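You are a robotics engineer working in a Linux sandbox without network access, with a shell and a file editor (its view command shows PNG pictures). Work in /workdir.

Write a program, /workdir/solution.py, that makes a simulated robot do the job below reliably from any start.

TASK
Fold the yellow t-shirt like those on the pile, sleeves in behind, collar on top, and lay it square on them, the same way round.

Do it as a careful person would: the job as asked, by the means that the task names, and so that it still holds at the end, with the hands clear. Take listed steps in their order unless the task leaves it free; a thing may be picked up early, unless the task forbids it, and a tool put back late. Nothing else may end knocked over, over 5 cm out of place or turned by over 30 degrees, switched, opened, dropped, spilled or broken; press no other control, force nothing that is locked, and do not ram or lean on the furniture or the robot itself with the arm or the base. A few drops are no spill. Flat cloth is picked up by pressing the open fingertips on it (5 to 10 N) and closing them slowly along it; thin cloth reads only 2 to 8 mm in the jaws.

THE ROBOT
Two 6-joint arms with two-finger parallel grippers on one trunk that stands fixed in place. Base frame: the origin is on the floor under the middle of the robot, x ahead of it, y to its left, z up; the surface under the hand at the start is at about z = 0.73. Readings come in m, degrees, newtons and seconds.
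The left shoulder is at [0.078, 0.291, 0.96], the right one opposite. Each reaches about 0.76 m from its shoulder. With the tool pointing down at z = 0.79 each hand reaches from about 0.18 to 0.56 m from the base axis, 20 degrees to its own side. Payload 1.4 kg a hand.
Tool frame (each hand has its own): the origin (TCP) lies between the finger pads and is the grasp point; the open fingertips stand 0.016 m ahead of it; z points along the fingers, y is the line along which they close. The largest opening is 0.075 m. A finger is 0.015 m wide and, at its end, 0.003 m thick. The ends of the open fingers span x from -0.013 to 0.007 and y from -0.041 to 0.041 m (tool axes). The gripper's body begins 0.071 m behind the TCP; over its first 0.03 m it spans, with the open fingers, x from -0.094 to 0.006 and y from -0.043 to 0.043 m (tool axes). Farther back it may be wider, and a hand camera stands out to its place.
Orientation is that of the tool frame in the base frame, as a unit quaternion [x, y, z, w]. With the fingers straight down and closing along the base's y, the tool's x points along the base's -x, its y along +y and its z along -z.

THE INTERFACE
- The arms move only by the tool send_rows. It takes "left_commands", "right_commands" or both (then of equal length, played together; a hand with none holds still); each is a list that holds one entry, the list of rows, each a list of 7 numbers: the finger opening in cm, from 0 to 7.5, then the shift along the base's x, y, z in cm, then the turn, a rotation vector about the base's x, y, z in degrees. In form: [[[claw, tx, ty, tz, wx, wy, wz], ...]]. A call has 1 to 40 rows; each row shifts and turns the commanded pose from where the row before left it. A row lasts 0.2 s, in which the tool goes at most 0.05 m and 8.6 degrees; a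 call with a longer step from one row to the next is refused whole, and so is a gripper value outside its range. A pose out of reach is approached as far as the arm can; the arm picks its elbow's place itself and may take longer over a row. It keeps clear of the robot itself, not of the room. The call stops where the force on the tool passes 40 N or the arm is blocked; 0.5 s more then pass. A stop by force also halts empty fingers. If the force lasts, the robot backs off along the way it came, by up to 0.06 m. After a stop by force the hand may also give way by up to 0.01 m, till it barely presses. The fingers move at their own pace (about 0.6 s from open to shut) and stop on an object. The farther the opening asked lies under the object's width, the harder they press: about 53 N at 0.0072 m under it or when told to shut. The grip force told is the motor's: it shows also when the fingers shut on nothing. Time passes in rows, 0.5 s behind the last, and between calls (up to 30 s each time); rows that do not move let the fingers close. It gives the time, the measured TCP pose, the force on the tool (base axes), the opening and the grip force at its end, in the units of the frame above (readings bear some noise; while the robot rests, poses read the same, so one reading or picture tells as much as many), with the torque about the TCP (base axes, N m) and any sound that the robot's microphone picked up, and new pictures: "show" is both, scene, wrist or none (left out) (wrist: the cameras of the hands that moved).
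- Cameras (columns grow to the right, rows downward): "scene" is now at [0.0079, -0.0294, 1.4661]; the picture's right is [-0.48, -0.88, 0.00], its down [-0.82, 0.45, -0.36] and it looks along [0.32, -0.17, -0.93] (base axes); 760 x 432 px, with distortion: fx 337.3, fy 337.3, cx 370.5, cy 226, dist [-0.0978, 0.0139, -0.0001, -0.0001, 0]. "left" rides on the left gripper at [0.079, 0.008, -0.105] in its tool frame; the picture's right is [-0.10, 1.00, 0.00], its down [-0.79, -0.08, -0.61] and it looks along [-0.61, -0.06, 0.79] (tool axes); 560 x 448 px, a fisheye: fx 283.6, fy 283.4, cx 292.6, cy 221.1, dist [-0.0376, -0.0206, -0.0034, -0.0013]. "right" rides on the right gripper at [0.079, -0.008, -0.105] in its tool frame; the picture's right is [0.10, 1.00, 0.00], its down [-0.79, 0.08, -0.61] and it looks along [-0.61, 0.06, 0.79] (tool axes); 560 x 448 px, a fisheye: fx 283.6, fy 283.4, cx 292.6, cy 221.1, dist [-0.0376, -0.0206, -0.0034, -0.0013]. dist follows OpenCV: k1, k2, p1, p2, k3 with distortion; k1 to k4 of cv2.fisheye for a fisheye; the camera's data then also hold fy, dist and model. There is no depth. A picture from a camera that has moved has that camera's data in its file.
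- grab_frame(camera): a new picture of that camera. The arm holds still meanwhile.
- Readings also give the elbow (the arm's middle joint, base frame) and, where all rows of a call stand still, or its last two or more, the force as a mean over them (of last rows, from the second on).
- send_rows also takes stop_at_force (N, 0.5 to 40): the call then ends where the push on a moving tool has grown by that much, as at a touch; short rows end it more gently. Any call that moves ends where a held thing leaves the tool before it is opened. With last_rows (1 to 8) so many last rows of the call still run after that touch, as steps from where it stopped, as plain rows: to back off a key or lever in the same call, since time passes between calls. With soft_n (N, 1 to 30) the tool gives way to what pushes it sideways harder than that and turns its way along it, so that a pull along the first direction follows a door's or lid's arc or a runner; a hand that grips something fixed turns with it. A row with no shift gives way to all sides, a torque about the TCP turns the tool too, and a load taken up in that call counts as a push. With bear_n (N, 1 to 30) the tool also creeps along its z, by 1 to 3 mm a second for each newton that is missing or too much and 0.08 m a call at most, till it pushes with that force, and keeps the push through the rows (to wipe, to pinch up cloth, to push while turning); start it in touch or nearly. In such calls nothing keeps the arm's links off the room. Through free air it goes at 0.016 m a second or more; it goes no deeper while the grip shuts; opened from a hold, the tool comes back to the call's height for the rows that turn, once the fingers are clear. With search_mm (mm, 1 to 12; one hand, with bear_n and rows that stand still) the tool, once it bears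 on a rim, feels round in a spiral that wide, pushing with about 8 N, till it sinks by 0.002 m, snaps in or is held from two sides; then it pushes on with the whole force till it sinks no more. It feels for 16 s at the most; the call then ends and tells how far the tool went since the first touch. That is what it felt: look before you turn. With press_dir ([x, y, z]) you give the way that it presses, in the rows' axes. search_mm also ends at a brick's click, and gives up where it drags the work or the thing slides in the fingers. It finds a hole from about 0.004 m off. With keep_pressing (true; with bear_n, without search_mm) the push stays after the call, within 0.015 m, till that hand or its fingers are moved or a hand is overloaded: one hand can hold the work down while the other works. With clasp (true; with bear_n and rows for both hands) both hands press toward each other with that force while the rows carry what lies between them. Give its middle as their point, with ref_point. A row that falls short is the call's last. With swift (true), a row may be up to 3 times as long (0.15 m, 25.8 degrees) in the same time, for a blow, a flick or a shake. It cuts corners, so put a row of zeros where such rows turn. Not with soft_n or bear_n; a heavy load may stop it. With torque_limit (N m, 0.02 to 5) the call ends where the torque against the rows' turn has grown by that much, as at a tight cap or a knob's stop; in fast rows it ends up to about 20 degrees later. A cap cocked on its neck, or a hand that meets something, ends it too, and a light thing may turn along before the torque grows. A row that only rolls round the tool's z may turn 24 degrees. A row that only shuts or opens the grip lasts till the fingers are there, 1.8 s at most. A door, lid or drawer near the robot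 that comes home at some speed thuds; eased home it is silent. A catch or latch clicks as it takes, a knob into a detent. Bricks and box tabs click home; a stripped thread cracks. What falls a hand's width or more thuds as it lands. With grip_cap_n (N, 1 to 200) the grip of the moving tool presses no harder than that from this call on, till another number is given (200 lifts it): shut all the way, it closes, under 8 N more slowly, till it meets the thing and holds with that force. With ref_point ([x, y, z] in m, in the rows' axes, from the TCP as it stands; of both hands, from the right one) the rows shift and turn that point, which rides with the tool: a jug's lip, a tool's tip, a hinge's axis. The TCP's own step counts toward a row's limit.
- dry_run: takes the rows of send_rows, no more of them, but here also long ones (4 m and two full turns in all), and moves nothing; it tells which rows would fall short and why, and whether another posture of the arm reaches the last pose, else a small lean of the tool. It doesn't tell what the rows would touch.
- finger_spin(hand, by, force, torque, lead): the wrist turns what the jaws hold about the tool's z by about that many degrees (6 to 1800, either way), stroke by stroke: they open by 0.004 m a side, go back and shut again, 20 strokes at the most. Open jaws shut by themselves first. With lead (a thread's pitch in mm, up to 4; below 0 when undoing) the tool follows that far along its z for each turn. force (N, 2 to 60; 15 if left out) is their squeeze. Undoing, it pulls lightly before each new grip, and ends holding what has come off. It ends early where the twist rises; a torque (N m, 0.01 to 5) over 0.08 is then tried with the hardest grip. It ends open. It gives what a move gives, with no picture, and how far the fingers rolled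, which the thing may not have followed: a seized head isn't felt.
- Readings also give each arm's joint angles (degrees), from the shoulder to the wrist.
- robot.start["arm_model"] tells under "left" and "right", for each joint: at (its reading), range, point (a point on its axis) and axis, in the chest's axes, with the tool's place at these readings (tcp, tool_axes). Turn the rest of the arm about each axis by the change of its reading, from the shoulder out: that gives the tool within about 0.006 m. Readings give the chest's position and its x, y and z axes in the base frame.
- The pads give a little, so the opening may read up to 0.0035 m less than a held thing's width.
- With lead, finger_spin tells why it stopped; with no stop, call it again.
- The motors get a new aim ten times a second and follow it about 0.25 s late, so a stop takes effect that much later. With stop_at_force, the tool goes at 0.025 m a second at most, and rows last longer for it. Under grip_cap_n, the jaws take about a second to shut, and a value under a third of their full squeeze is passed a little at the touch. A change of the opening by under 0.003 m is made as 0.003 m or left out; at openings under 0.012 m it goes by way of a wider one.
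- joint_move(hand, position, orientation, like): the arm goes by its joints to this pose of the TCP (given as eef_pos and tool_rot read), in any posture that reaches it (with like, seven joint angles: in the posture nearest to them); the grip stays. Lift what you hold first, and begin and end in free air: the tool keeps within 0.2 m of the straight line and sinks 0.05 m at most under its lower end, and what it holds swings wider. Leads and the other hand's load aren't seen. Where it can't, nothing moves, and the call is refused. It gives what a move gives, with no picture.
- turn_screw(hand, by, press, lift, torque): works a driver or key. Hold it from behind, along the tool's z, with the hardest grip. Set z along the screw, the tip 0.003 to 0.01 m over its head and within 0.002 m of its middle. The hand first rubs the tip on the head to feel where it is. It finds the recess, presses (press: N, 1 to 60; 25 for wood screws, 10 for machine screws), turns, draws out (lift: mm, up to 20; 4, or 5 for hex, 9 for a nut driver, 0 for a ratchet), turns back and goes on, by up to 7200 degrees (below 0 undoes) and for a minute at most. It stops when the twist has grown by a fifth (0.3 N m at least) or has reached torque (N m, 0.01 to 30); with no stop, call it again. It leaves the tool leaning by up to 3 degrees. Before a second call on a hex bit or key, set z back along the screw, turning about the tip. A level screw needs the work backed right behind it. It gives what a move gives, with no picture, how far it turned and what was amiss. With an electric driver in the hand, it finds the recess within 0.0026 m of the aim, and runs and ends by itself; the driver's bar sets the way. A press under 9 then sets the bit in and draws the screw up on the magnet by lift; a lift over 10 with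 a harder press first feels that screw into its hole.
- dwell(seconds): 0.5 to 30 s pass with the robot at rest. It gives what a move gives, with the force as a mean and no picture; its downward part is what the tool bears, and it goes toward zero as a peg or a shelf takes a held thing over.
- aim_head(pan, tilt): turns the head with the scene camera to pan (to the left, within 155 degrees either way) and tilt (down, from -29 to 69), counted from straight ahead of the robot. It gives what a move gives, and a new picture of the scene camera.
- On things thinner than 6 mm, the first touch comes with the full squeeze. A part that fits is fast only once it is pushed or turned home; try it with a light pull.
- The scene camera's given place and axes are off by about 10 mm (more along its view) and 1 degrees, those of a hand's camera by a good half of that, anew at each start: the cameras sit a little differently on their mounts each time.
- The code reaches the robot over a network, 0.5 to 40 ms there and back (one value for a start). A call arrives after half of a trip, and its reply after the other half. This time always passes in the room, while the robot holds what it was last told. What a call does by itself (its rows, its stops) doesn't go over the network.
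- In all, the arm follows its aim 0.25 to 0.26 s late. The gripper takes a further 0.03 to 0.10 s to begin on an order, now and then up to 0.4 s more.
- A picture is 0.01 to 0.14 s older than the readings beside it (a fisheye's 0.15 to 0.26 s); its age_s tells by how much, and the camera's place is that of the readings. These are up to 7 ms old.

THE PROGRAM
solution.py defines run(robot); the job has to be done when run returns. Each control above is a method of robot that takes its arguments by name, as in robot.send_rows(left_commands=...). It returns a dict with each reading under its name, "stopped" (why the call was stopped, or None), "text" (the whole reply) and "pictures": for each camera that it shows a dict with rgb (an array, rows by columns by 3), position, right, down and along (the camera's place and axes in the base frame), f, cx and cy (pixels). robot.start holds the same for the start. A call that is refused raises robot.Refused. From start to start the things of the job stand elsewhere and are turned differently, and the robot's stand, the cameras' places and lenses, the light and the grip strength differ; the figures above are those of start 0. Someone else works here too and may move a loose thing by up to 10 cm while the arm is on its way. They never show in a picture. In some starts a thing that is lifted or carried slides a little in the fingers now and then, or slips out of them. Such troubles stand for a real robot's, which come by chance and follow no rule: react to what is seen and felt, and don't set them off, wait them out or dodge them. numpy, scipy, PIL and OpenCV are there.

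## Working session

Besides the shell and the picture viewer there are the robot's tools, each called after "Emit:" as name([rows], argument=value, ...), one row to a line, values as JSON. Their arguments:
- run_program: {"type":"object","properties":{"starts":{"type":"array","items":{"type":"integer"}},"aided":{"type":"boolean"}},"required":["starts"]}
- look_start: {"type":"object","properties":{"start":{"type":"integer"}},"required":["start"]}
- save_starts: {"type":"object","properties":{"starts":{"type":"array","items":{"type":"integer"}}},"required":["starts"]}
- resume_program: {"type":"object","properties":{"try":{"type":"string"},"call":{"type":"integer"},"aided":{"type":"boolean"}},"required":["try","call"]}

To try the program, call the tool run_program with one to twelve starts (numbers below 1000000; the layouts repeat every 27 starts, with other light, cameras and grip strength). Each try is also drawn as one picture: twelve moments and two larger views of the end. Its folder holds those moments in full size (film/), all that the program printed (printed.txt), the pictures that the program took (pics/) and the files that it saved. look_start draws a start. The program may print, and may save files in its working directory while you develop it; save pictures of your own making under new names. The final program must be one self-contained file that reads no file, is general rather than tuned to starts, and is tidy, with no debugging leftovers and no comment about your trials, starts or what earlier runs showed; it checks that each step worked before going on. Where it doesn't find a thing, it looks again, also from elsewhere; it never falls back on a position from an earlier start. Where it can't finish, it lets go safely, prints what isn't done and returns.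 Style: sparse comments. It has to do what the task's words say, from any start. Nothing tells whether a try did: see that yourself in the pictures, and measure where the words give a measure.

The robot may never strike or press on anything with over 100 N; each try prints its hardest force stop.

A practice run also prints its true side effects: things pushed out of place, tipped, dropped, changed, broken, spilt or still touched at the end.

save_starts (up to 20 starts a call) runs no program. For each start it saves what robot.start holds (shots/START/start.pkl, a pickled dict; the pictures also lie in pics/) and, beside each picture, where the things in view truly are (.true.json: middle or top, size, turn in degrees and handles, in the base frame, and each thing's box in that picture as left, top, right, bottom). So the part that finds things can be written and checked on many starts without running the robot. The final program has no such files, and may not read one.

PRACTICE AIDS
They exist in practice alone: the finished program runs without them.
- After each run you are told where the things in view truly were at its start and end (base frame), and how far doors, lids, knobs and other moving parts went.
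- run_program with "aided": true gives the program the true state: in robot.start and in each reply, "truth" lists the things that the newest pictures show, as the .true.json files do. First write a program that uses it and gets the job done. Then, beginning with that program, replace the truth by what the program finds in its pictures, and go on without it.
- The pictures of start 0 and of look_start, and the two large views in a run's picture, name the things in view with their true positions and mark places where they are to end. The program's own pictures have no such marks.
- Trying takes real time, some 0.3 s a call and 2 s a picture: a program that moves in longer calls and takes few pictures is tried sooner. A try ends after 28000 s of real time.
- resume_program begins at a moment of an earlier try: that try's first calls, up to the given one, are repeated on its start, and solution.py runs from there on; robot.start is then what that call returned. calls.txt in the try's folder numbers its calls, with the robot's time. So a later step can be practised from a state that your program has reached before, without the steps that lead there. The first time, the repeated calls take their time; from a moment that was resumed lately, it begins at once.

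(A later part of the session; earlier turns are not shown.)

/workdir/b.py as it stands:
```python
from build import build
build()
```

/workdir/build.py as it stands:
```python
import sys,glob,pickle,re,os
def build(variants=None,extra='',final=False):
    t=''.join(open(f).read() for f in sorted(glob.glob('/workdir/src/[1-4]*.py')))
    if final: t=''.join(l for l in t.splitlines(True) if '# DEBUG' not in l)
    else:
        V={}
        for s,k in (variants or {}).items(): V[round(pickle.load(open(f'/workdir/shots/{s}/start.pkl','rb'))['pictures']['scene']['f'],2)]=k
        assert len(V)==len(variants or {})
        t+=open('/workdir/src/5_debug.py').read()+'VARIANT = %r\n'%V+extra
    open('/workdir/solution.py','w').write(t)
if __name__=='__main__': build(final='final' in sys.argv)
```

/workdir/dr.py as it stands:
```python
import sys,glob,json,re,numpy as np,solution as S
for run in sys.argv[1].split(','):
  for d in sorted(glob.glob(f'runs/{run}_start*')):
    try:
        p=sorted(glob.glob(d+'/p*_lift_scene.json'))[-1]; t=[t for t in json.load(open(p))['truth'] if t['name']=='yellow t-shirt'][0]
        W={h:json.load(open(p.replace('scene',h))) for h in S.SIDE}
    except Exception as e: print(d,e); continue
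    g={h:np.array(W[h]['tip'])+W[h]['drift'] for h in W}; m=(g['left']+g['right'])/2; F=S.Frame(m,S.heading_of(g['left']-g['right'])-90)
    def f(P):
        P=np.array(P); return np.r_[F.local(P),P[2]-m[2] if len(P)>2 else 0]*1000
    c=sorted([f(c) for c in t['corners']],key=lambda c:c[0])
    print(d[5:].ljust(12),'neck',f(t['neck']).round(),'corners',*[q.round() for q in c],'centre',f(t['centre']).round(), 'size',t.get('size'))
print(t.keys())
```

View /workdir/runs/043_start133/film.png

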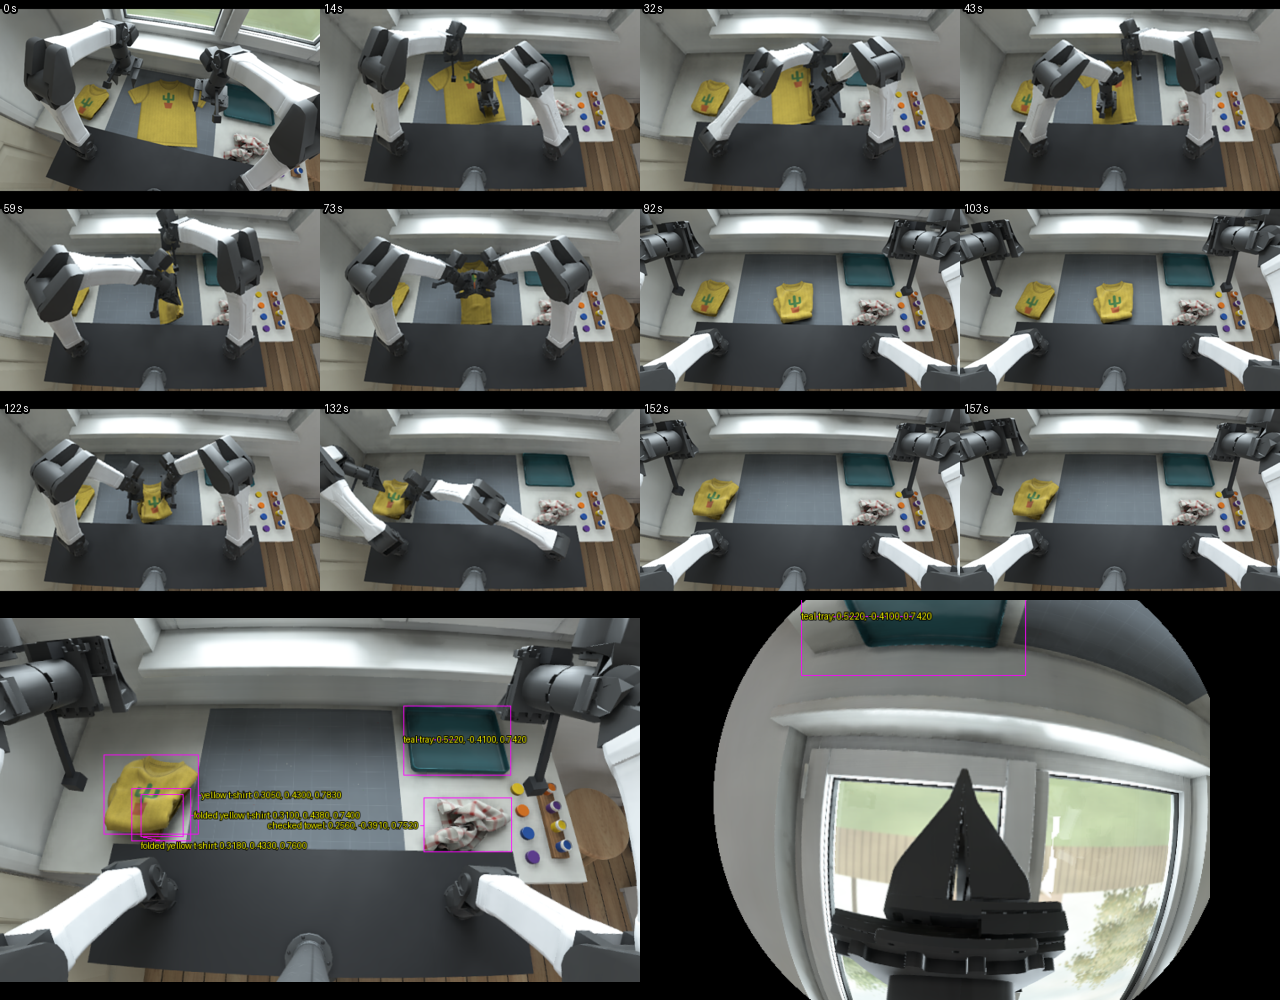

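```bash
cd /workdir && python3 b.py && python3 - <<'E'
from PIL import Image
a=Image.open('runs/042_start133/'+sorted([f for f in __import__('os').listdir('runs/042_start133') if 'inspect_left.png' in f])[-1])
b=Image.open('runs/043_start133/p08_inspect_left.png')
W=Image.new('RGB',(1120,448)); W.paste(a,(0,0)); W.paste(b,(560,0)); W.save('v/b.png')
E
python3 pp.py 043 133 look_push_pile_scene,look_peek_scene,look_stack_scene,inspect_left; cat off.py; cat rep.py
```

```text
import sys,glob,json,re,numpy as np,solution as S
for run in sys.argv[1].split(','):
  for s in sys.argv[2].split(','):
    d=f'runs/{run}_start{s}'; out=s.rjust(3)
    for tag in (sys.argv[3].split(',') if len(sys.argv)>3 else ('peek','stack')):
        P=sorted(glob.glob(d+f'/p*look_{tag}_scene.json'))
        if not P: continue
        T=json.load(open(P[-1])).get('truth') or []; t=[t for t in T if t['name']=='yellow t-shirt']
        if not t or t[0]['centre'][2]<0.77: continue
        t=t[0]; p=sorted([q for q in T if q['name'].startswith('folded')],key=lambda q:-q['centre'][2]); F=S.Frame(p[0]['centre'],p[0]['yaw']+90)
        c=F.local(np.array(t['corners']))*1000; ce=F.local(np.array(t['centre']))*1000; nk=F.local(np.array(t['neck']))*1000
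        c=c[np.argsort(c[:,0])]; n,f=c[:2],c[2:]; n=n[np.argsort(-n[:,1])]; f=f[np.argsort(-f[:,1])]
        out+=' | c %3d %3d nk %3d %3d near %4d,%3d %4d,%4d far %3d,%3d %3d,%4d o%d h%d'%(*ce,*nk,*n.ravel(),*f.ravel(),100*t['lies_open'],t['top_z']*1000-771)
    print(out)
import sys,re
run=sys.argv[1]
for s in sys.argv[2].split(','):
    L=open(f'runs/{run}_start{s}/log.txt').read().split('\n'); out=[]; last=''
    for l in L:
        if l.startswith('    !'):
            m=re.search(r'(left|right).*?(limit at 40|other arm|robot.s body|leant on something, up to \d+|joint \d|blocked|stretch|left the tool|slid)',l); e='!%s:%s'%(last,(m[1][0]+' '+m[2][-12:]) if m else l[5:60])
            if e not in out: out.append(e)
        elif re.search(r' r\d+ t',l):
            last=l[:16].strip()
            if last in('pinch','gather') and re.search(r'g [\d.]+/[1-9]\d',l): out.append(last[0]+' '+','.join(re.findall(r'g ([\d.]+)/\d+',l)))
        elif '#AGAIN' in l: out.append('AGAIN '+l[9:40])
        elif '#side ' in l: out.append('S'+' '.join(l.split()[1:3]))
        elif 'locate' in l and float(re.search(r'k ([\d.]+)',l)[1])<0.6: out.append('k'+re.search(r'k ([\d.]+)',l)[1])
    print(s,' | '.join(out))
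```

View /workdir/v/b.png

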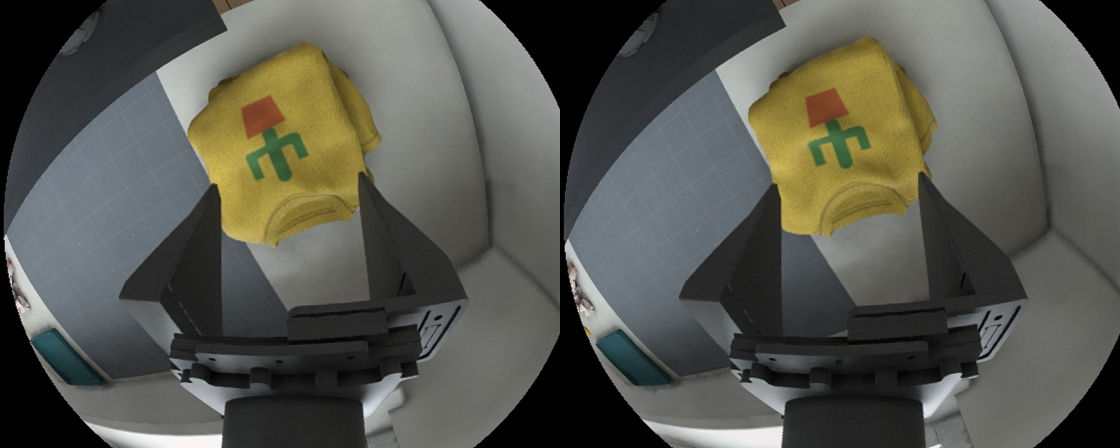

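View /workdir/v/a.png

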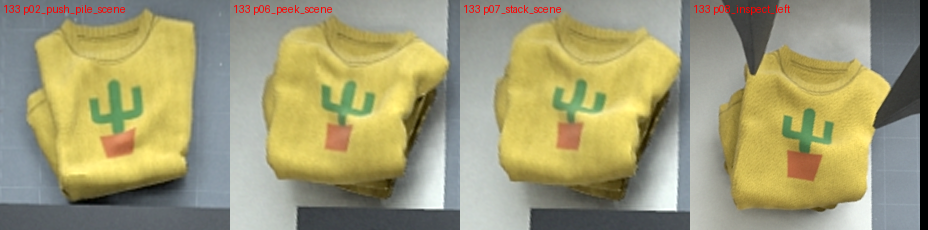

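```bash
cd /workdir && python3 b.py
```

```text
(no output)
```

Emit:
run_program(starts=[108,121,127,125,133,120,111,112,114,116,117,123], aided=true)

```text
start 108: the program ran to its end; ended at 186 s after 57 calls; force stops 0; side effects: none; picture: runs/044_start108/film.png
truly, at the start (base frame, m): yellow t-shirt middle [0.416, -0.025, 0.732], its own corners (two of the hem, then the upper outer ends) [[0.218, 0.134, 0.732], [0.204, -0.167, 0.732], [0.507, -0.26, 0.733], [0.527, 0.2, 0.733]], the middle of its top edge [0.596, -0.033, 0.732], 100% lying open; checked towel middle [0.256, -0.441, 0.752], its own corners [[0.225, -0.335, 0.731], [0.184, -0.404, 0.731], [0.321, -0.559, 0.731], [0.336, -0.385, 0.737]], 22% lying open; folded yellow t-shirt middle [0.483, 0.358, 0.76], turned -74.0 degrees; folded yellow t-shirt middle [0.475, 0.364, 0.74], turned -77.0 degrees; teal tray middle [0.522, -0.46, 0.742], turned -90.0 degrees
truly, at the end (base frame, m): yellow t-shirt middle [0.484, 0.331, 0.784], its own corners (two of the hem, then the upper outer ends) [[0.523, 0.391, 0.778], [0.532, 0.322, 0.779], [0.554, 0.369, 0.772], [0.53, 0.367, 0.771]], the middle of its top edge [0.59, 0.355, 0.772], 31% lying open; checked towel middle [0.256, -0.441, 0.752], its own corners [[0.225, -0.335, 0.731], [0.184, -0.404, 0.731], [0.321, -0.559, 0.731], [0.336, -0.385, 0.737]], 22% lying open; folded yellow t-shirt middle [0.496, 0.344, 0.76], turned -75.0 degrees; folded yellow t-shirt middle [0.492, 0.335, 0.74], turned -79.0 degrees; teal tray middle [0.522, -0.46, 0.742], turned -90.0 degrees
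truly, parts that move: second window handle turns from 0 (shut) to 90 (open) degrees: 0 at the start, 0 to 0 on the way, 0 at the end

start 121: the program ran to its end; ended at 155 s after 51 calls; force stops 0; side effects: none; picture: runs/044_start121/film.png
truly, at the start (base frame, m): yellow t-shirt middle [0.381, -0.046, 0.732], its own corners (two of the hem, then the upper outer ends) [[0.178, 0.107, 0.732], [0.174, -0.194, 0.733], [0.479, -0.278, 0.733], [0.485, 0.183, 0.733]], the middle of its top edge [0.561, -0.048, 0.732], 100% lying open; checked towel middle [0.306, -0.441, 0.752], its own corners [[0.275, -0.335, 0.731], [0.234, -0.404, 0.731], [0.371, -0.559, 0.731], [0.386, -0.385, 0.737]], 22% lying open; folded yellow t-shirt middle [0.394, 0.434, 0.76], turned -121.0 degrees; teal tray middle [0.572, -0.46, 0.742], turned -90.0 degrees; folded yellow t-shirt middle [0.385, 0.444, 0.74], turned -124.0 degrees
truly, at the end (base frame, m): yellow t-shirt middle [0.367, 0.407, 0.784], its own corners (two of the hem, then the upper outer ends) [[0.454, 0.4, 0.772], [0.387, 0.335, 0.775], [0.435, 0.388, 0.785], [0.436, 0.376, 0.772]], the middle of its top edge [0.443, 0.338, 0.772], 30% lying open; checked towel middle [0.306, -0.441, 0.752], its own corners [[0.275, -0.335, 0.731], [0.234, -0.404, 0.731], [0.371, -0.559, 0.731], [0.386, -0.385, 0.737]], 22% lying open; folded yellow t-shirt middle [0.375, 0.407, 0.76], turned -125.0 degrees; folded yellow t-shirt middle [0.366, 0.417, 0.74], turned -127.0 degrees; teal tray middle [0.572, -0.46, 0.742], turned -90.0 degrees

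start 127: the program ran to its end; ended at 152 s after 51 calls; force stops 0; side effects: none; picture: runs/044_start127/film.png
truly, at the start (base frame, m): yellow t-shirt middle [0.409, 0.01, 0.732], its own corners (two of the hem, then the upper outer ends) [[0.198, 0.152, 0.732], [0.21, -0.149, 0.732], [0.519, -0.216, 0.733], [0.501, 0.244, 0.733]], the middle of its top edge [0.589, 0.017, 0.732], 100% lying open; folded yellow t-shirt middle [0.468, 0.353, 0.76], turned -84.0 degrees; folded yellow t-shirt middle [0.462, 0.359, 0.74], turned -86.0 degrees; checked towel middle [0.256, -0.441, 0.752], its own corners [[0.225, -0.335, 0.731], [0.184, -0.404, 0.731], [0.321, -0.559, 0.731], [0.336, -0.385, 0.737]], 22% lying open; teal tray middle [0.522, -0.46, 0.742], turned -90.0 degrees
truly, at the end (base frame, m): yellow t-shirt middle [0.454, 0.322, 0.784], its own corners (two of the hem, then the upper outer ends) [[0.507, 0.386, 0.775], [0.52, 0.302, 0.777], [0.504, 0.325, 0.785], [0.489, 0.352, 0.789]], the middle of its top edge [0.564, 0.32, 0.772], 30% lying open; folded yellow t-shirt middle [0.469, 0.324, 0.76], turned -89.0 degrees; checked towel middle [0.256, -0.441, 0.752], its own corners [[0.225, -0.335, 0.731], [0.184, -0.404, 0.731], [0.321, -0.559, 0.731], [0.336, -0.385, 0.737]], 22% lying open; folded yellow t-shirt middle [0.464, 0.328, 0.74], turned -92.0 degrees; teal tray middle [0.522, -0.46, 0.742], turned -90.0 degrees
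truly, parts that move: second window handle turns from 0 (shut) to 90 (open) degrees: 0 at the start, 0 to 0 on the way, 0 at the end

start 125: the program ran to its end; ended at 192 s after 57 calls; force stops 0; side effects: none; picture: runs/044_start125/film.png
truly, at the start (base frame, m): yellow t-shirt middle [0.472, 0.069, 0.732], its own corners (two of the hem, then the upper outer ends) [[0.259, 0.208, 0.732], [0.276, -0.093, 0.732], [0.586, -0.155, 0.733], [0.559, 0.305, 0.733]], the middle of its top edge [0.652, 0.08, 0.732], 100% lying open; checked towel middle [0.357, -0.391, 0.752], its own corners [[0.325, -0.285, 0.731], [0.284, -0.354, 0.731], [0.421, -0.508, 0.731], [0.436, -0.335, 0.737]], 22% lying open
truly, at the end (base frame, m): yellow t-shirt middle [0.497, 0.458, 0.783], its own corners (two of the hem, then the upper outer ends) [[0.581, 0.481, 0.777], [0.547, 0.422, 0.772], [0.547, 0.435, 0.788], [0.526, 0.467, 0.775]], the middle of its top edge [0.595, 0.434, 0.772], 29% lying open; checked towel middle [0.357, -0.391, 0.752], its own corners [[0.325, -0.285, 0.731], [0.284, -0.354, 0.731], [0.421, -0.508, 0.731], [0.436, -0.335, 0.737]], 22% lying open; folded yellow t-shirt middle [0.495, 0.439, 0.76], turned -102.0 degrees; folded yellow t-shirt middle [0.488, 0.441, 0.74], turned -103.0 degrees

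start 133: the program ran to its end; ended at 163 s after 51 calls; force stops 0; side effects: none; picture: runs/044_start133/film.png
truly, at the start (base frame, m): yellow t-shirt middle [0.394, 0.031, 0.732], its own corners (two of the hem, then the upper outer ends) [[0.166, 0.144, 0.732], [0.217, -0.152, 0.732], [0.532, -0.179, 0.733], [0.454, 0.275, 0.733]], the middle of its top edge [0.571, 0.061, 0.732], 100% lying open; folded yellow t-shirt middle [0.331, 0.464, 0.76], turned -102.0 degrees; folded yellow t-shirt middle [0.323, 0.47, 0.74], turned -104.0 degrees; checked towel middle [0.256, -0.391, 0.752], its own corners [[0.225, -0.285, 0.731], [0.184, -0.354, 0.731], [0.321, -0.509, 0.731], [0.336, -0.335, 0.737]], 22% lying open; teal tray middle [0.522, -0.41, 0.742], turned -90.0 degrees
truly, at the end (base frame, m): yellow t-shirt middle [0.316, 0.44, 0.784], its own corners (two of the hem, then the upper outer ends) [[0.383, 0.453, 0.772], [0.367, 0.386, 0.776], [0.374, 0.448, 0.776], [0.374, 0.402, 0.781]], the middle of its top edge [0.413, 0.399, 0.772], 29% lying open; checked towel middle [0.256, -0.391, 0.752], its own corners [[0.225, -0.285, 0.731], [0.184, -0.354, 0.731], [0.321, -0.509, 0.731], [0.336, -0.335, 0.737]], 22% lying open; folded yellow t-shirt middle [0.32, 0.438, 0.76], turned -104.0 degrees; folded yellow t-shirt middle [0.312, 0.443, 0.74], turned -107.0 degrees; teal tray middle [0.522, -0.41, 0.742], turned -90.0 degrees
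truly, parts that move: second window handle turns from 0 (shut) to 90 (open) degrees: 0 at the start, 0 to 0 on the way, 0 at the end

start 120: the program ran to its end; ended at 180 s after 54 calls; force stops 0; side effects: none; picture: runs/044_start120/film.png
truly, at the start (base frame, m): yellow t-shirt middle [0.406, 0.053, 0.732], its own corners (two of the hem, then the upper outer ends) [[0.195, 0.195, 0.732], [0.208, -0.106, 0.732], [0.517, -0.173, 0.733], [0.497, 0.287, 0.733]], the middle of its top edge [0.586, 0.061, 0.732], 100% lying open; folded yellow t-shirt middle [0.414, 0.509, 0.76], turned -110.0 degrees; folded yellow t-shirt middle [0.406, 0.515, 0.74], turned -113.0 degrees; checked towel middle [0.256, -0.341, 0.752], its own corners [[0.225, -0.235, 0.731], [0.184, -0.304, 0.731], [0.321, -0.459, 0.731], [0.336, -0.285, 0.737]], 22% lying open; teal tray middle [0.522, -0.36, 0.742], turned -90.0 degrees
truly, at the end (base frame, m): yellow t-shirt middle [0.398, 0.481, 0.784], its own corners (two of the hem, then the upper outer ends) [[0.478, 0.506, 0.775], [0.456, 0.415, 0.78], [0.445, 0.465, 0.776], [0.449, 0.435, 0.784]], the middle of its top edge [0.499, 0.449, 0.772], 30% lying open; checked towel middle [0.256, -0.341, 0.752], its own corners [[0.225, -0.235, 0.731], [0.184, -0.304, 0.731], [0.321, -0.459, 0.731], [0.336, -0.285, 0.737]], 22% lying open; folded yellow t-shirt middle [0.405, 0.478, 0.76], turned -105.0 degrees; teal tray middle [0.522, -0.36, 0.742], turned -90.0 degrees; folded yellow t-shirt middle [0.397, 0.48, 0.74], turned -108.0 degrees
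truly, parts that move: second window handle turns from 0 (shut) to 90 (open) degrees: 0 at the start, 0 to 0 on the way, 0 at the end

start 111: the program ran to its end; ended at 141 s after 48 calls; force stops 0; side effects: none; picture: runs/044_start111/film.png
truly, at the start (base frame, m): yellow t-shirt middle [0.403, -0.061, 0.732], its own corners (two of the hem, then the upper outer ends) [[0.194, 0.084, 0.732], [0.202, -0.217, 0.732], [0.51, -0.288, 0.733], [0.497, 0.172, 0.733]], the middle of its top edge [0.583, -0.056, 0.732], 100% lying open; folded yellow t-shirt middle [0.376, 0.347, 0.76], turned -85.0 degrees; folded yellow t-shirt middle [0.37, 0.352, 0.74], turned -88.0 degrees; checked towel middle [0.256, -0.441, 0.752], its own corners [[0.225, -0.335, 0.731], [0.184, -0.404, 0.731], [0.321, -0.559, 0.731], [0.336, -0.385, 0.737]], 22% lying open
truly, at the end (base frame, m): yellow t-shirt middle [0.373, 0.334, 0.784], its own corners (two of the hem, then the upper outer ends) [[0.439, 0.381, 0.775], [0.437, 0.313, 0.777], [0.443, 0.348, 0.772], [0.416, 0.356, 0.776]], the middle of its top edge [0.473, 0.347, 0.772], 30% lying open; folded yellow t-shirt middle [0.376, 0.347, 0.76], turned -85.0 degrees; folded yellow t-shirt middle [0.37, 0.352, 0.74], turned -88.0 degrees; checked towel middle [0.256, -0.441, 0.752], its own corners [[0.225, -0.335, 0.731], [0.184, -0.404, 0.731], [0.321, -0.559, 0.731], [0.336, -0.385, 0.737]], 22% lying open; teal tray middle [0.522, -0.46, 0.742], turned -90.0 degrees
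truly, parts that move: second window handle turns from 0 (shut) to 90 (open) degrees: 0 at the start, 0 to 0 on the way, 0 at the end

start 112: the program ran to its end; ended at 138 s after 48 calls; force stops 0; side effects: none; picture: runs/044_start112/film.png
truly, at the start (base frame, m): yellow t-shirt middle [0.401, -0.084, 0.732], its own corners (two of the hem, then the upper outer ends) [[0.202, 0.074, 0.732], [0.19, -0.227, 0.732], [0.493, -0.318, 0.733], [0.51, 0.142, 0.733]], the middle of its top edge [0.581, -0.091, 0.732], 100% lying open; folded yellow t-shirt middle [0.351, 0.29, 0.76], turned -82.0 degrees; folded yellow t-shirt middle [0.344, 0.297, 0.74], turned -85.0 degrees; checked towel middle [0.256, -0.541, 0.752], its own corners [[0.225, -0.435, 0.731], [0.184, -0.504, 0.731], [0.321, -0.659, 0.731], [0.336, -0.485, 0.737]], 22% lying open; teal tray middle [0.522, -0.56, 0.742], turned -90.0 degrees
truly, at the end (base frame, m): yellow t-shirt middle [0.338, 0.264, 0.787], its own corners (two of the hem, then the upper outer ends) [[0.35, 0.171, 0.74], [0.399, 0.26, 0.776], [0.382, 0.269, 0.772], [0.379, 0.32, 0.772]], the middle of its top edge [0.442, 0.294, 0.772], 30% lying open; folded yellow t-shirt middle [0.351, 0.29, 0.76], turned -82.0 degrees; folded yellow t-shirt middle [0.344, 0.297, 0.74], turned -85.0 degrees; checked towel middle [0.256, -0.541, 0.752], its own corners [[0.225, -0.435, 0.731], [0.184, -0.504, 0.731], [0.321, -0.659, 0.731], [0.336, -0.485, 0.737]], 22% lying open
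truly, parts that move: door lever turns from 0 (shut) to 40 (open) degrees: -0 at the start, -0 to -0 on the way, -0 at the end; second window handle turns from 0 (shut) to 90 (open) degrees: 0 at the start, 0 to 0 on the way, 0 at the end

start 114: the program ran to its end; ended at 175 s after 54 calls; force stops 0; side effects: none; picture: runs/044_start114/film.png
truly, at the start (base frame, m): yellow t-shirt middle [0.382, 0.021, 0.732], its own corners (two of the hem, then the upper outer ends) [[0.18, 0.176, 0.732], [0.173, -0.125, 0.733], [0.477, -0.212, 0.733], [0.488, 0.249, 0.733]], the middle of its top edge [0.562, 0.017, 0.732], 100% lying open; folded yellow t-shirt middle [0.408, 0.45, 0.76], turned -84.0 degrees; folded yellow t-shirt middle [0.402, 0.456, 0.74], turned -87.0 degrees; checked towel middle [0.256, -0.391, 0.752], its own corners [[0.225, -0.285, 0.731], [0.184, -0.354, 0.731], [0.321, -0.509, 0.731], [0.336, -0.335, 0.737]], 22% lying open
truly, at the end (base frame, m): yellow t-shirt middle [0.411, 0.44, 0.784], its own corners (two of the hem, then the upper outer ends) [[0.49, 0.48, 0.775], [0.479, 0.408, 0.776], [0.469, 0.458, 0.777], [0.467, 0.421, 0.783]], the middle of its top edge [0.512, 0.447, 0.772], 29% lying open; folded yellow t-shirt middle [0.415, 0.436, 0.76], turned -89.0 degrees; checked towel middle [0.256, -0.391, 0.752], its own corners [[0.225, -0.285, 0.731], [0.184, -0.354, 0.731], [0.321, -0.509, 0.731], [0.336, -0.335, 0.737]], 22% lying open; folded yellow t-shirt middle [0.409, 0.437, 0.74], turned -91.0 degrees; teal tray middle [0.522, -0.41, 0.742], turned -90.0 degrees
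truly, parts that move: second window handle turns from 0 (shut) to 90 (open) degrees: 0 at the start, 0 to 0 on the way, 0 at the end

start 116: the program ran to its end; ended at 166 s after 54 calls; force stops 0; side effects: none; picture: runs/044_start116/film.png
truly, at the start (base frame, m): yellow t-shirt middle [0.425, 0.026, 0.732], its own corners (two of the hem, then the upper outer ends) [[0.216, 0.171, 0.732], [0.224, -0.13, 0.732], [0.532, -0.201, 0.733], [0.519, 0.259, 0.733]], the middle of its top edge [0.605, 0.031, 0.732], 100% lying open; folded yellow t-shirt middle [0.388, 0.383, 0.76], turned -67.0 degrees; folded yellow t-shirt middle [0.38, 0.389, 0.74], turned -70.0 degrees; checked towel middle [0.256, -0.441, 0.752], its own corners [[0.225, -0.335, 0.731], [0.184, -0.404, 0.731], [0.321, -0.559, 0.731], [0.336, -0.385, 0.737]], 22% lying open
truly, at the end (base frame, m): yellow t-shirt middle [0.387, 0.358, 0.784], its own corners (two of the hem, then the upper outer ends) [[0.443, 0.407, 0.775], [0.458, 0.357, 0.778], [0.416, 0.405, 0.781], [0.452, 0.342, 0.785]], the middle of its top edge [0.487, 0.39, 0.773], 28% lying open; folded yellow t-shirt middle [0.398, 0.363, 0.76], turned -67.0 degrees; folded yellow t-shirt middle [0.39, 0.368, 0.74], turned -70.0 degrees; checked towel middle [0.256, -0.441, 0.752], its own corners [[0.225, -0.335, 0.731], [0.184, -0.404, 0.731], [0.321, -0.559, 0.731], [0.336, -0.385, 0.737]], 22% lying open; teal tray middle [0.522, -0.46, 0.742], turned -90.0 degrees
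truly, parts that move: second window handle turns from 0 (shut) to 90 (open) degrees: 0 at the start, 0 to 0 on the way, 0 at the end

start 117: the program ran to its end; ended at 156 s after 51 calls; force stops 0; side effects: none; picture: runs/044_start117/film.png
truly, at the start (base frame, m): yellow t-shirt middle [0.455, -0.098, 0.732], its own corners (two of the hem, then the upper outer ends) [[0.229, 0.019, 0.732], [0.275, -0.279, 0.732], [0.59, -0.31, 0.733], [0.519, 0.145, 0.733]], the middle of its top edge [0.633, -0.071, 0.732], 100% lying open; folded yellow t-shirt middle [0.529, 0.25, 0.76], turned -74.0 degrees; folded yellow t-shirt middle [0.521, 0.256, 0.74], turned -77.0 degrees; checked towel middle [0.306, -0.541, 0.752], its own corners [[0.275, -0.435, 0.731], [0.234, -0.504, 0.731], [0.371, -0.659, 0.731], [0.386, -0.485, 0.737]], 22% lying open
truly, at the end (base frame, m): yellow t-shirt middle [0.524, 0.223, 0.784], its own corners (two of the hem, then the upper outer ends) [[0.607, 0.292, 0.776], [0.581, 0.183, 0.779], [0.574, 0.254, 0.784], [0.584, 0.227, 0.775]], the middle of its top edge [0.626, 0.228, 0.772], 29% lying open; folded yellow t-shirt middle [0.535, 0.226, 0.76], turned -84.0 degrees; checked towel middle [0.306, -0.541, 0.752], its own corners [[0.275, -0.435, 0.731], [0.234, -0.504, 0.731], [0.371, -0.659, 0.731], [0.386, -0.485, 0.737]], 22% lying open; folded yellow t-shirt middle [0.529, 0.23, 0.74], turned -87.0 degrees
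truly, parts that move: door lever turns from 0 (shut) to 40 (open) degrees: -0 at the start, -0 to -0 on the way, -0 at the end; second window handle turns from 0 (shut) to 90 (open) degrees: 0 at the start, 0 to 0 on the way, 0 at the end

start 123: the program ran to its end; ended at 171 s after 54 calls; force stops 0; side effects: none; picture: runs/044_start123/film.png
truly, at the start (base frame, m): yellow t-shirt middle [0.461, 0.089, 0.732], its own corners (two of the hem, then the upper outer ends) [[0.258, 0.243, 0.732], [0.254, -0.058, 0.732], [0.558, -0.143, 0.733], [0.565, 0.317, 0.733]], the middle of its top edge [0.641, 0.086, 0.732], 100% lying open; folded yellow t-shirt middle [0.364, 0.475, 0.76], turned -88.0 degrees; folded yellow t-shirt middle [0.358, 0.479, 0.74], turned -91.0 degrees; checked towel middle [0.356, -0.342, 0.752], its own corners [[0.325, -0.235, 0.731], [0.284, -0.304, 0.731], [0.421, -0.459, 0.731], [0.436, -0.285, 0.737]], 22% lying open
truly, at the end (base frame, m): yellow t-shirt middle [0.356, 0.457, 0.785], its own corners (two of the hem, then the upper outer ends) [[0.422, 0.493, 0.774], [0.426, 0.429, 0.779], [0.399, 0.486, 0.777], [0.418, 0.435, 0.784]], the middle of its top edge [0.456, 0.472, 0.772], 28% lying open; checked towel middle [0.356, -0.342, 0.752], its own corners [[0.325, -0.235, 0.731], [0.284, -0.304, 0.731], [0.421, -0.459, 0.731], [0.436, -0.285, 0.737]], 22% lying open; folded yellow t-shirt middle [0.364, 0.459, 0.76], turned -82.0 degrees; folded yellow t-shirt middle [0.358, 0.462, 0.74], turned -84.0 degrees; four-pot paint set middle [0.382, -0.6, 0.75], turned -90.0 degrees; teal tray middle [0.622, -0.36, 0.742], turned -90.0 degrees
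truly, parts that move: door lever turns from 0 (shut) to 40 (open) degrees: -0 at the start, -0 to -0 on the way, -0 at the end
```

```bash
cd /workdir && S=108,121,127,125,133,120,111,112,114,116,117,123; python3 off.py 044 $S stack; python3 rep.py 044 $S; python3 dr.py 044; python3 pp.py 044 $S look_fold_half_scene,inspect_left
```

```text
108 | c -15  -7 nk  92 -12 near  -93, 78 -106, -76 far  51, 96  82,-105 o30 h40
121 | c  -6  -4 nk  95 -17 near  -85, 71 -101, -73 far  75, 95  79,-103 o30 h39
127 | c -15  -1 nk  94  -5 near -114, 60  -91, -87 far  68, 86 100, -81 o30 h35
125 | c  -2  11 nk  97  11 near  -85, 88  -75, -78 far  84,100  78, -82 o28 h37
133 | c  -4   0 nk  99 -15 near  -75, 87 -100, -65 far  84, 90  80, -99 o28 h45
120 | c  -6   1 nk  99  -3 near  -92, 77  -84, -75 far  83, 92  77, -97 o30 h43
111 | c  -4 -12 nk  96  -8 near  -97, 62  -80, -93 far  71, 93  87,-104 o30 h46
112 | c -16 -23 nk  90  -8 near  -99, 20  -55,-119 far  74, 86  84,-103 o30 h45
114 | c  -4   0 nk  95   5 near  -87, 67  -85, -86 far  73,100  83,-100 o28 h45
116 | c -11  -1 nk  92 -11 near  -91, 78  -98, -68 far  80, 84  77, -97 o28 h39
117 | c -11  -1 nk  90  -7 near  -91, 73  -98, -83 far  75, 96  72,-101 o28 h38
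123 | c  -9  -3 nk  90   0 near  -93, 76  -82, -90 far  70, 90  79, -95 o28 h42
108 S1 right | p 3.0 | p 3.9 | S-1 left | p 4.2 | p 3.9 | p 7.5,7.5 | g 8.1,8.1
121 S1 right | p 3.8 | S-1 left | p 3.4 | p 6.1,5.3 | g 7.6,8.0
127 S1 right | p 4.2 | p 3.6 | S-1 left | p 3.3 | p 5.1,6.6 | g 7.5,7.5
125 S-1 left | p 4.0 | S1 right | p 2.8 | p 7.2,7.0 | g 7.6,7.6
133 S-1 left | p 4.0 | S1 right | p 4.0 | p 7.3,6.9 | g 8.3,7.9
120 S-1 left | S1 right | p 3.4 | p 7.2,7.2 | g 8.4,8.7
111 S1 right | p 4.3 | p 4.3 | S-1 left | p 3.4 | p 7.5,6.5 | g 8.7,7.7
112 S1 right | p 3.8 | S-1 left | p 2.2 | p 3.2 | p 7.3,6.6 | g 7.0,8.7
114 S-1 left | S1 right | p 3.2 | p 4.8 | p 7.0,7.1 | g 8.3,7.8
116 S-1 left | p 3.0 | S1 right | p 7.8,7.5 | g 7.4,6.5
117 S1 right | p 4.7 | p 3.7 | S-1 left | p 3.7 | p 7.1,7.1 | g 8.7,6.5
123 S-1 left | p 4.2 | p 3.8 | S1 right | p 4.2 | p 6.5,6.5 | g 7.2,7.2
044_start108 neck [ 85.   6. -34.] corners [-81. -67. -52.] [-60.  86. -37.] [71. 93.  2.] [ 77. -80. -21.] centre [ -7.   5. -19.] size None
044_start111 neck [ 95.  10. -23.] corners [-83.  72. -54.] [-64. -85. -36.] [101.  58.  -7.] [109. -41. -22.] centre [ -5.   2. -20.] size None
044_start112 neck [ 66.   4. -29.] corners [-98. -84. -23.] [-57.  74. -44.] [ 50.  88. -11.] [ 58. -84.   8.] centre [-25.  -8. -34.] size None
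044_start114 neck [ 68.  16. -26.] corners [-100.   71.  -39.] [-84. -81. -43.] [ 46. -83.  -3.] [51. 87. -7.] centre [-26.   7. -22.] size None
044_start116 neck [ 78. -22. -28.] corners [-90. -78. -55.] [-88.  70. -40.] [  51. -105.  -12.] [ 63.  73. -16.] centre [-19. -10. -22.] size None
044_start117 neck [ 80.  -1. -25.] corners [-98.  61. -20.] [-78. -85. -56.] [ 62. -84. -15.] [63. 81. -9.] centre [-17.   1. -22.] size None
044_start120 neck [ 73.   9. -26.] corners [-104.   83.  -18.] [-86. -67. -45.] [ 54. -73.  -8.] [55. 99. -0.] centre [-25.   9. -19.] size None
044_start121 neck [ 86. -17. -31.] corners [-93. -77. -37.] [-80.  65. -25.] [70. 72. -1.] [ 73. -96.  -3.] centre [-10. -10. -19.] size None
044_start123 neck [ 80.  -6. -15.] corners [-84.  75. -41.] [-79. -92. -50.] [  51. -106.   -2.] [77. 66. 12.] centre [-17.  -9. -18.] size None
044_start125 neck [ 58.   2. -27.] corners [-103.   80.  -19.] [-97. -81. -48.] [50. 79. 21.] [ 71. -46. -13.] centre [-33.   1. -20.] size None
044_start127 neck [ 86.  25. -30.] corners [-95.  98. -45.] [-82. -49. -33.] [ 68. 110.  11.] [ 83. -51. -29.] centre [-14.  28. -19.] size None
044_start133 neck [ 85.   4. -21.] corners [-95. -62. -37.] [-79.  90. -21.] [ 58. 102.  -4.] [ 70. -78.  -1.] centre [-13.  10. -14.] size None
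dict_keys(['name', 'centre', 'corners', 'top_z', 'own_corners', 'lies_open', 'neck'])
```

View /workdir/v/a.png

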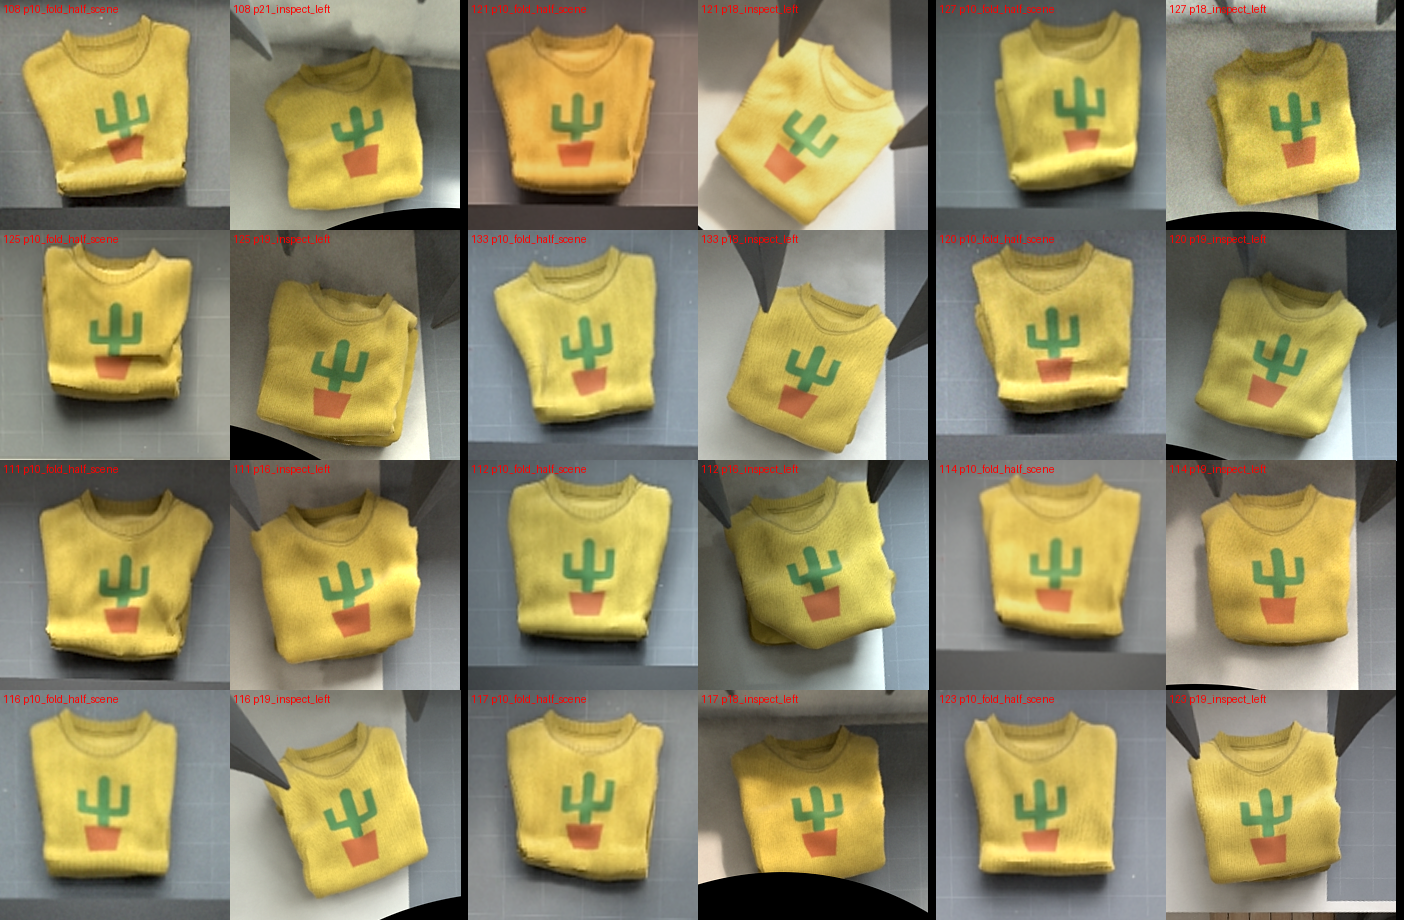

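```bash
cd /workdir && grep -n -A22 '#packet' runs/044_start112/log.txt | cut -c1-230; ls runs/044_start112 | grep png; grep -n -A12 '#packet' runs/042_start108/log.txt | cut -c1-230; python3 - <<'E'
from PIL import Image
import glob
W=Image.new('RGB',(560*3,448*2))
for j,d in enumerate(('044_start112','044_start116')):
    for i,t in enumerate(('gather_left','lift_left','lift_right')):
        W.paste(Image.open(sorted(glob.glob(f'runs/{d}/p??_{t}.png'))[-1]),(560*i,448*j))
W.save('v/b.png')
E
```

```text
64:  #packet [0.346,-0.016,0.73] -2.906 [[0.083,-0.085],[0.088,-0.09],[0.094,-0.094],[0.1,-0.099],[0.097,-0.101]] 0.206
65-  #peep [0.001,0.001] 0.000
66-gather           r1137 t100.8 | l 0.337 0.065 0.795 (-2 12 -12) e[5,0,7] Fz 2 g 65.8/0 | r 0.331 -0.077 0.792 (-3 12 13) e[5,2,5] Fz 1 g 66.3/0
67-   locate l change [-5,-4] d [13,0,0] rot [5,-1,0] k 1.00 n 257
68-   locate r change [0,8] d [15,-14,2] rot [2,0,-5] k 1.00 n 225
69-gather           r1163 t103.2 | l 0.336 0.059 0.744 (-2 12 -17) e[2,-1,3] Fz 3 g 65.7/0 | r 0.325 -0.079 0.739 (-2 11 10) e[1,0,1] Fz 0 g 66.3/0
70-gather           r1199 t104.1 | l 0.336 0.059 0.743 (-2 12 -17) e[2,-1,0] Fz 4 g 65.7/0 | r 0.323 -0.080 0.737 (-2 11 10) e[-1,-2,-2] Fz 6 g 66.2/0
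71-gather           r1401 t107.8 | l 0.334 0.030 0.742 (-3 12 -24) e[1,1,4] Fz 6 g 7.0/11 | r 0.331 -0.043 0.736 (-2 12 18) e[5,5,5] Fz 5 g 8.7/18
72-lift             r1515 t110.1 | l 0.302 0.037 0.897 (-2 11 -38) e[-1,3,-7] Fz -2 g 6.8/10 | r 0.295 -0.052 0.890 (-3 11 31) e[-1,-3,-7] Fz -2 g 8.5/16
73-  #truth corners [[0.213,-0.093],[0.369,-0.101],[0.37,0.071],[0.262,0.063]] own [[0.364,-0.043],[0.336,-0.051],[0.342,-0.033],[0.35,0.022]] neck [0.381,-0.013] top 0.922 pile [([0.351, 0.29], 8.0), ([0.344, 0.297], 5.0)]
74-  #pile print 0.000 -0.554
75-stack            r1895 t116.1 | l 0.350 0.346 0.797 (6 12 -34) e[2,4,3] Fz 1 g 6.8/9 | r 0.365 0.247 0.804 (6 12 35) e[0,4,12] Fz 1 g 8.5/16
76-stack            r1922 t118.7 | l 0.340 0.396 0.906 (7 11 -32) e[-1,-5,-5] Fz -1 g 30.4/0 | r 0.370 0.184 0.912 (6 10 34) e[-2,1,-15] Fz -2 g 29.6/0
77-look_peek        r1927 t121.8 | l 0.351 0.339 1.079 (0 49 0) e[0,0,-1] Fz 0 g 30.4/0 | r 0.354 -0.308 1.079 (0 49 0) e[0,3,1] Fz 1 g 29.6/0
78-  #truth corners [[-0.054,-0.12],[0.084,-0.101],[0.07,0.086],[-0.099,0.021]] own [[-0.016,-0.117],[0.043,-0.036],[0.028,-0.025],[0.032,0.027]] neck [0.088,-0.007] top 0.820 pile [([0.351, 0.29], 8.0), ([0.344, 0.297], 5.0)]
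79-smooth           r1959 t129.7 | l 0.352 0.393 0.895 (8 10 -33) e[-1,-5,-6] Fz -1 g 0.0/44 | r 0.378 0.218 0.886 (6 10 34) e[-2,3,-13] Fz -1 g 0.0/44
80-look_stack       r1964 t133.0 | l 0.350 0.341 1.081 (0 49 0) e[-2,2,0] Fz 2 g 0.0/44 | r 0.357 -0.307 1.077 (0 49 0) e[2,4,-2] Fz 0 g 0.0/44
81-  #truth corners [[-0.055,-0.119],[0.084,-0.104],[0.075,0.086],[-0.099,0.021]] own [[-0.018,-0.118],[0.043,-0.036],[0.028,-0.025],[0.032,0.026]] neck [0.091,-0.009] top 0.816 pile [([0.351, 0.29], 8.0), ([0.344, 0.297], 5.0)]
82-  #top [-0.015,-0.004] 8.882
83-inspect          r1968 t135.7 | l 0.332 0.288 0.951 (8 -8 -1) e[0,3,0] Fz -1 g 74.7/0
84-look_inspect     r1972 t138.0 | l 0.353 0.339 1.082 (0 49 0) e[1,0,2] Fz 2 g 74.7/0 | r 0.357 -0.308 1.077 (0 49 0) e[2,3,-1] Fz -1 g 0.0/44
85-  #truth corners [[-0.055,-0.119],[0.084,-0.104],[0.075,0.086],[-0.099,0.021]] own [[-0.018,-0.118],[0.043,-0.036],[0.028,-0.025],[0.032,0.026]] neck [0.091,-0.009] top 0.816 pile [([0.351, 0.29], 8.0), ([0.344, 0.297], 5.0)]
film.png
p01_look_work_scene.png
p02_calibrate_left.png
p02_calibrate_right.png
p03_fold_side_left.png
p03_fold_side_right.png
p04_fold_side_left.png
p04_fold_side_right.png
p05_look_fold_side_scene.png
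p06_fold_side_left.png
p06_fold_side_right.png
p07_fold_side_left.png
p07_fold_side_right.png
p08_look_fold_side_scene.png
p09_fold_half_left.png
p09_fold_half_right.png
p10_look_fold_half_scene.png
p11_bring_pile_left.png
p11_bring_pile_right.png
p12_gather_left.png
p12_gather_right.png
p13_lift_left.png
p13_lift_right.png
p13_lift_scene.png
p14_look_peek_scene.png
p15_look_stack_scene.png
p16_inspect_left.png
p17_look_inspect_scene.png
71:  #packet [0.322,0.003,0.73] 1.894 [[0.087,-0.085],[0.088,-0.09],[0.093,-0.093],[0.098,-0.096],[0.103,-0.099]] 0.234
72-gather           r1395 t125.3 | l 0.313 0.073 0.790 (1 16 -13) e[2,-1,5] Fz 2 g 65.7/0 | r 0.333 -0.065 0.796 (2 28 13) e[2,-1,5] Fz 2 g 65.4/0
73-   locate l change [-11,-28] d [-3,-13,5] rot [-4,-4,2] k 0.95 n 232
74-   locate r change [1,1] d [-5,-17,-1] rot [-4,-2,-1] k 0.94 n 219
75-gather           r1417 t127.8 | l 0.318 0.093 0.738 (1 16 -8) e[-2,0,2] Fz 2 g 65.7/0 | r 0.331 -0.055 0.746 (1 28 15) e[3,0,5] Fz 10 g 65.1/0
76-gather           r1431 t128.7 | l 0.314 0.096 0.734 (1 15 -8) e[-6,4,-4] Fz 1 g 65.7/0 | r 0.331 -0.056 0.747 (1 28 15) e[4,0,0] Fz 3 g 65.1/0
77-gather           r1533 t132.4 | l 0.321 0.065 0.729 (1 16 -15) e[-1,3,1] Fz 5 g 8.4/14 | r 0.332 -0.031 0.742 (1 28 21) e[5,-6,1] Fz 6 g 7.5/6
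78-lift             r1598 t134.8 | l 0.289 0.068 0.889 (2 16 -30) e[-2,4,-5] Fz -2 g 8.1/13 | r 0.297 -0.034 0.899 (1 27 36) e[0,-5,-7] Fz -2 g 4.8/53
79-  #truth corners [[0.253,-0.066],[0.371,-0.081],[0.347,0.106],[0.204,0.096]] own [[0.315,0.053],[0.316,0.058],[0.314,-0.024],[0.328,0.032]] neck [0.375,0.011] top 0.928 pile [([0.497, 0.329], 13.0), ([0.49, 0.335], 11.0)]
80-  #pile print 0.342 -11.395
81-stack            r1736 t141.8 | l 0.490 0.365 0.796 (12 17 -43) e[3,3,4] Fz 0 g 8.1/12 | r 0.519 0.291 0.804 (8 38 70) e[0,3,6] Fz 4 g 4.8/53
82-stack            r1789 t144.4 | l 0.471 0.418 0.907 (14 21 -33) e[-3,-4,-5] Fz -2 g 30.3/0 | r 0.537 0.231 0.921 (5 44 70) e[5,1,-4] Fz -0 g 30.6/0
83-look_peek        r1795 t148.0 | l 0.369 0.325 1.078 (0 49 0) e[3,3,-1] Fz 1 g 30.3/0 | r 0.377 -0.301 1.081 (0 49 0) e[1,4,-4] Fz -0 g 30.6/0
```

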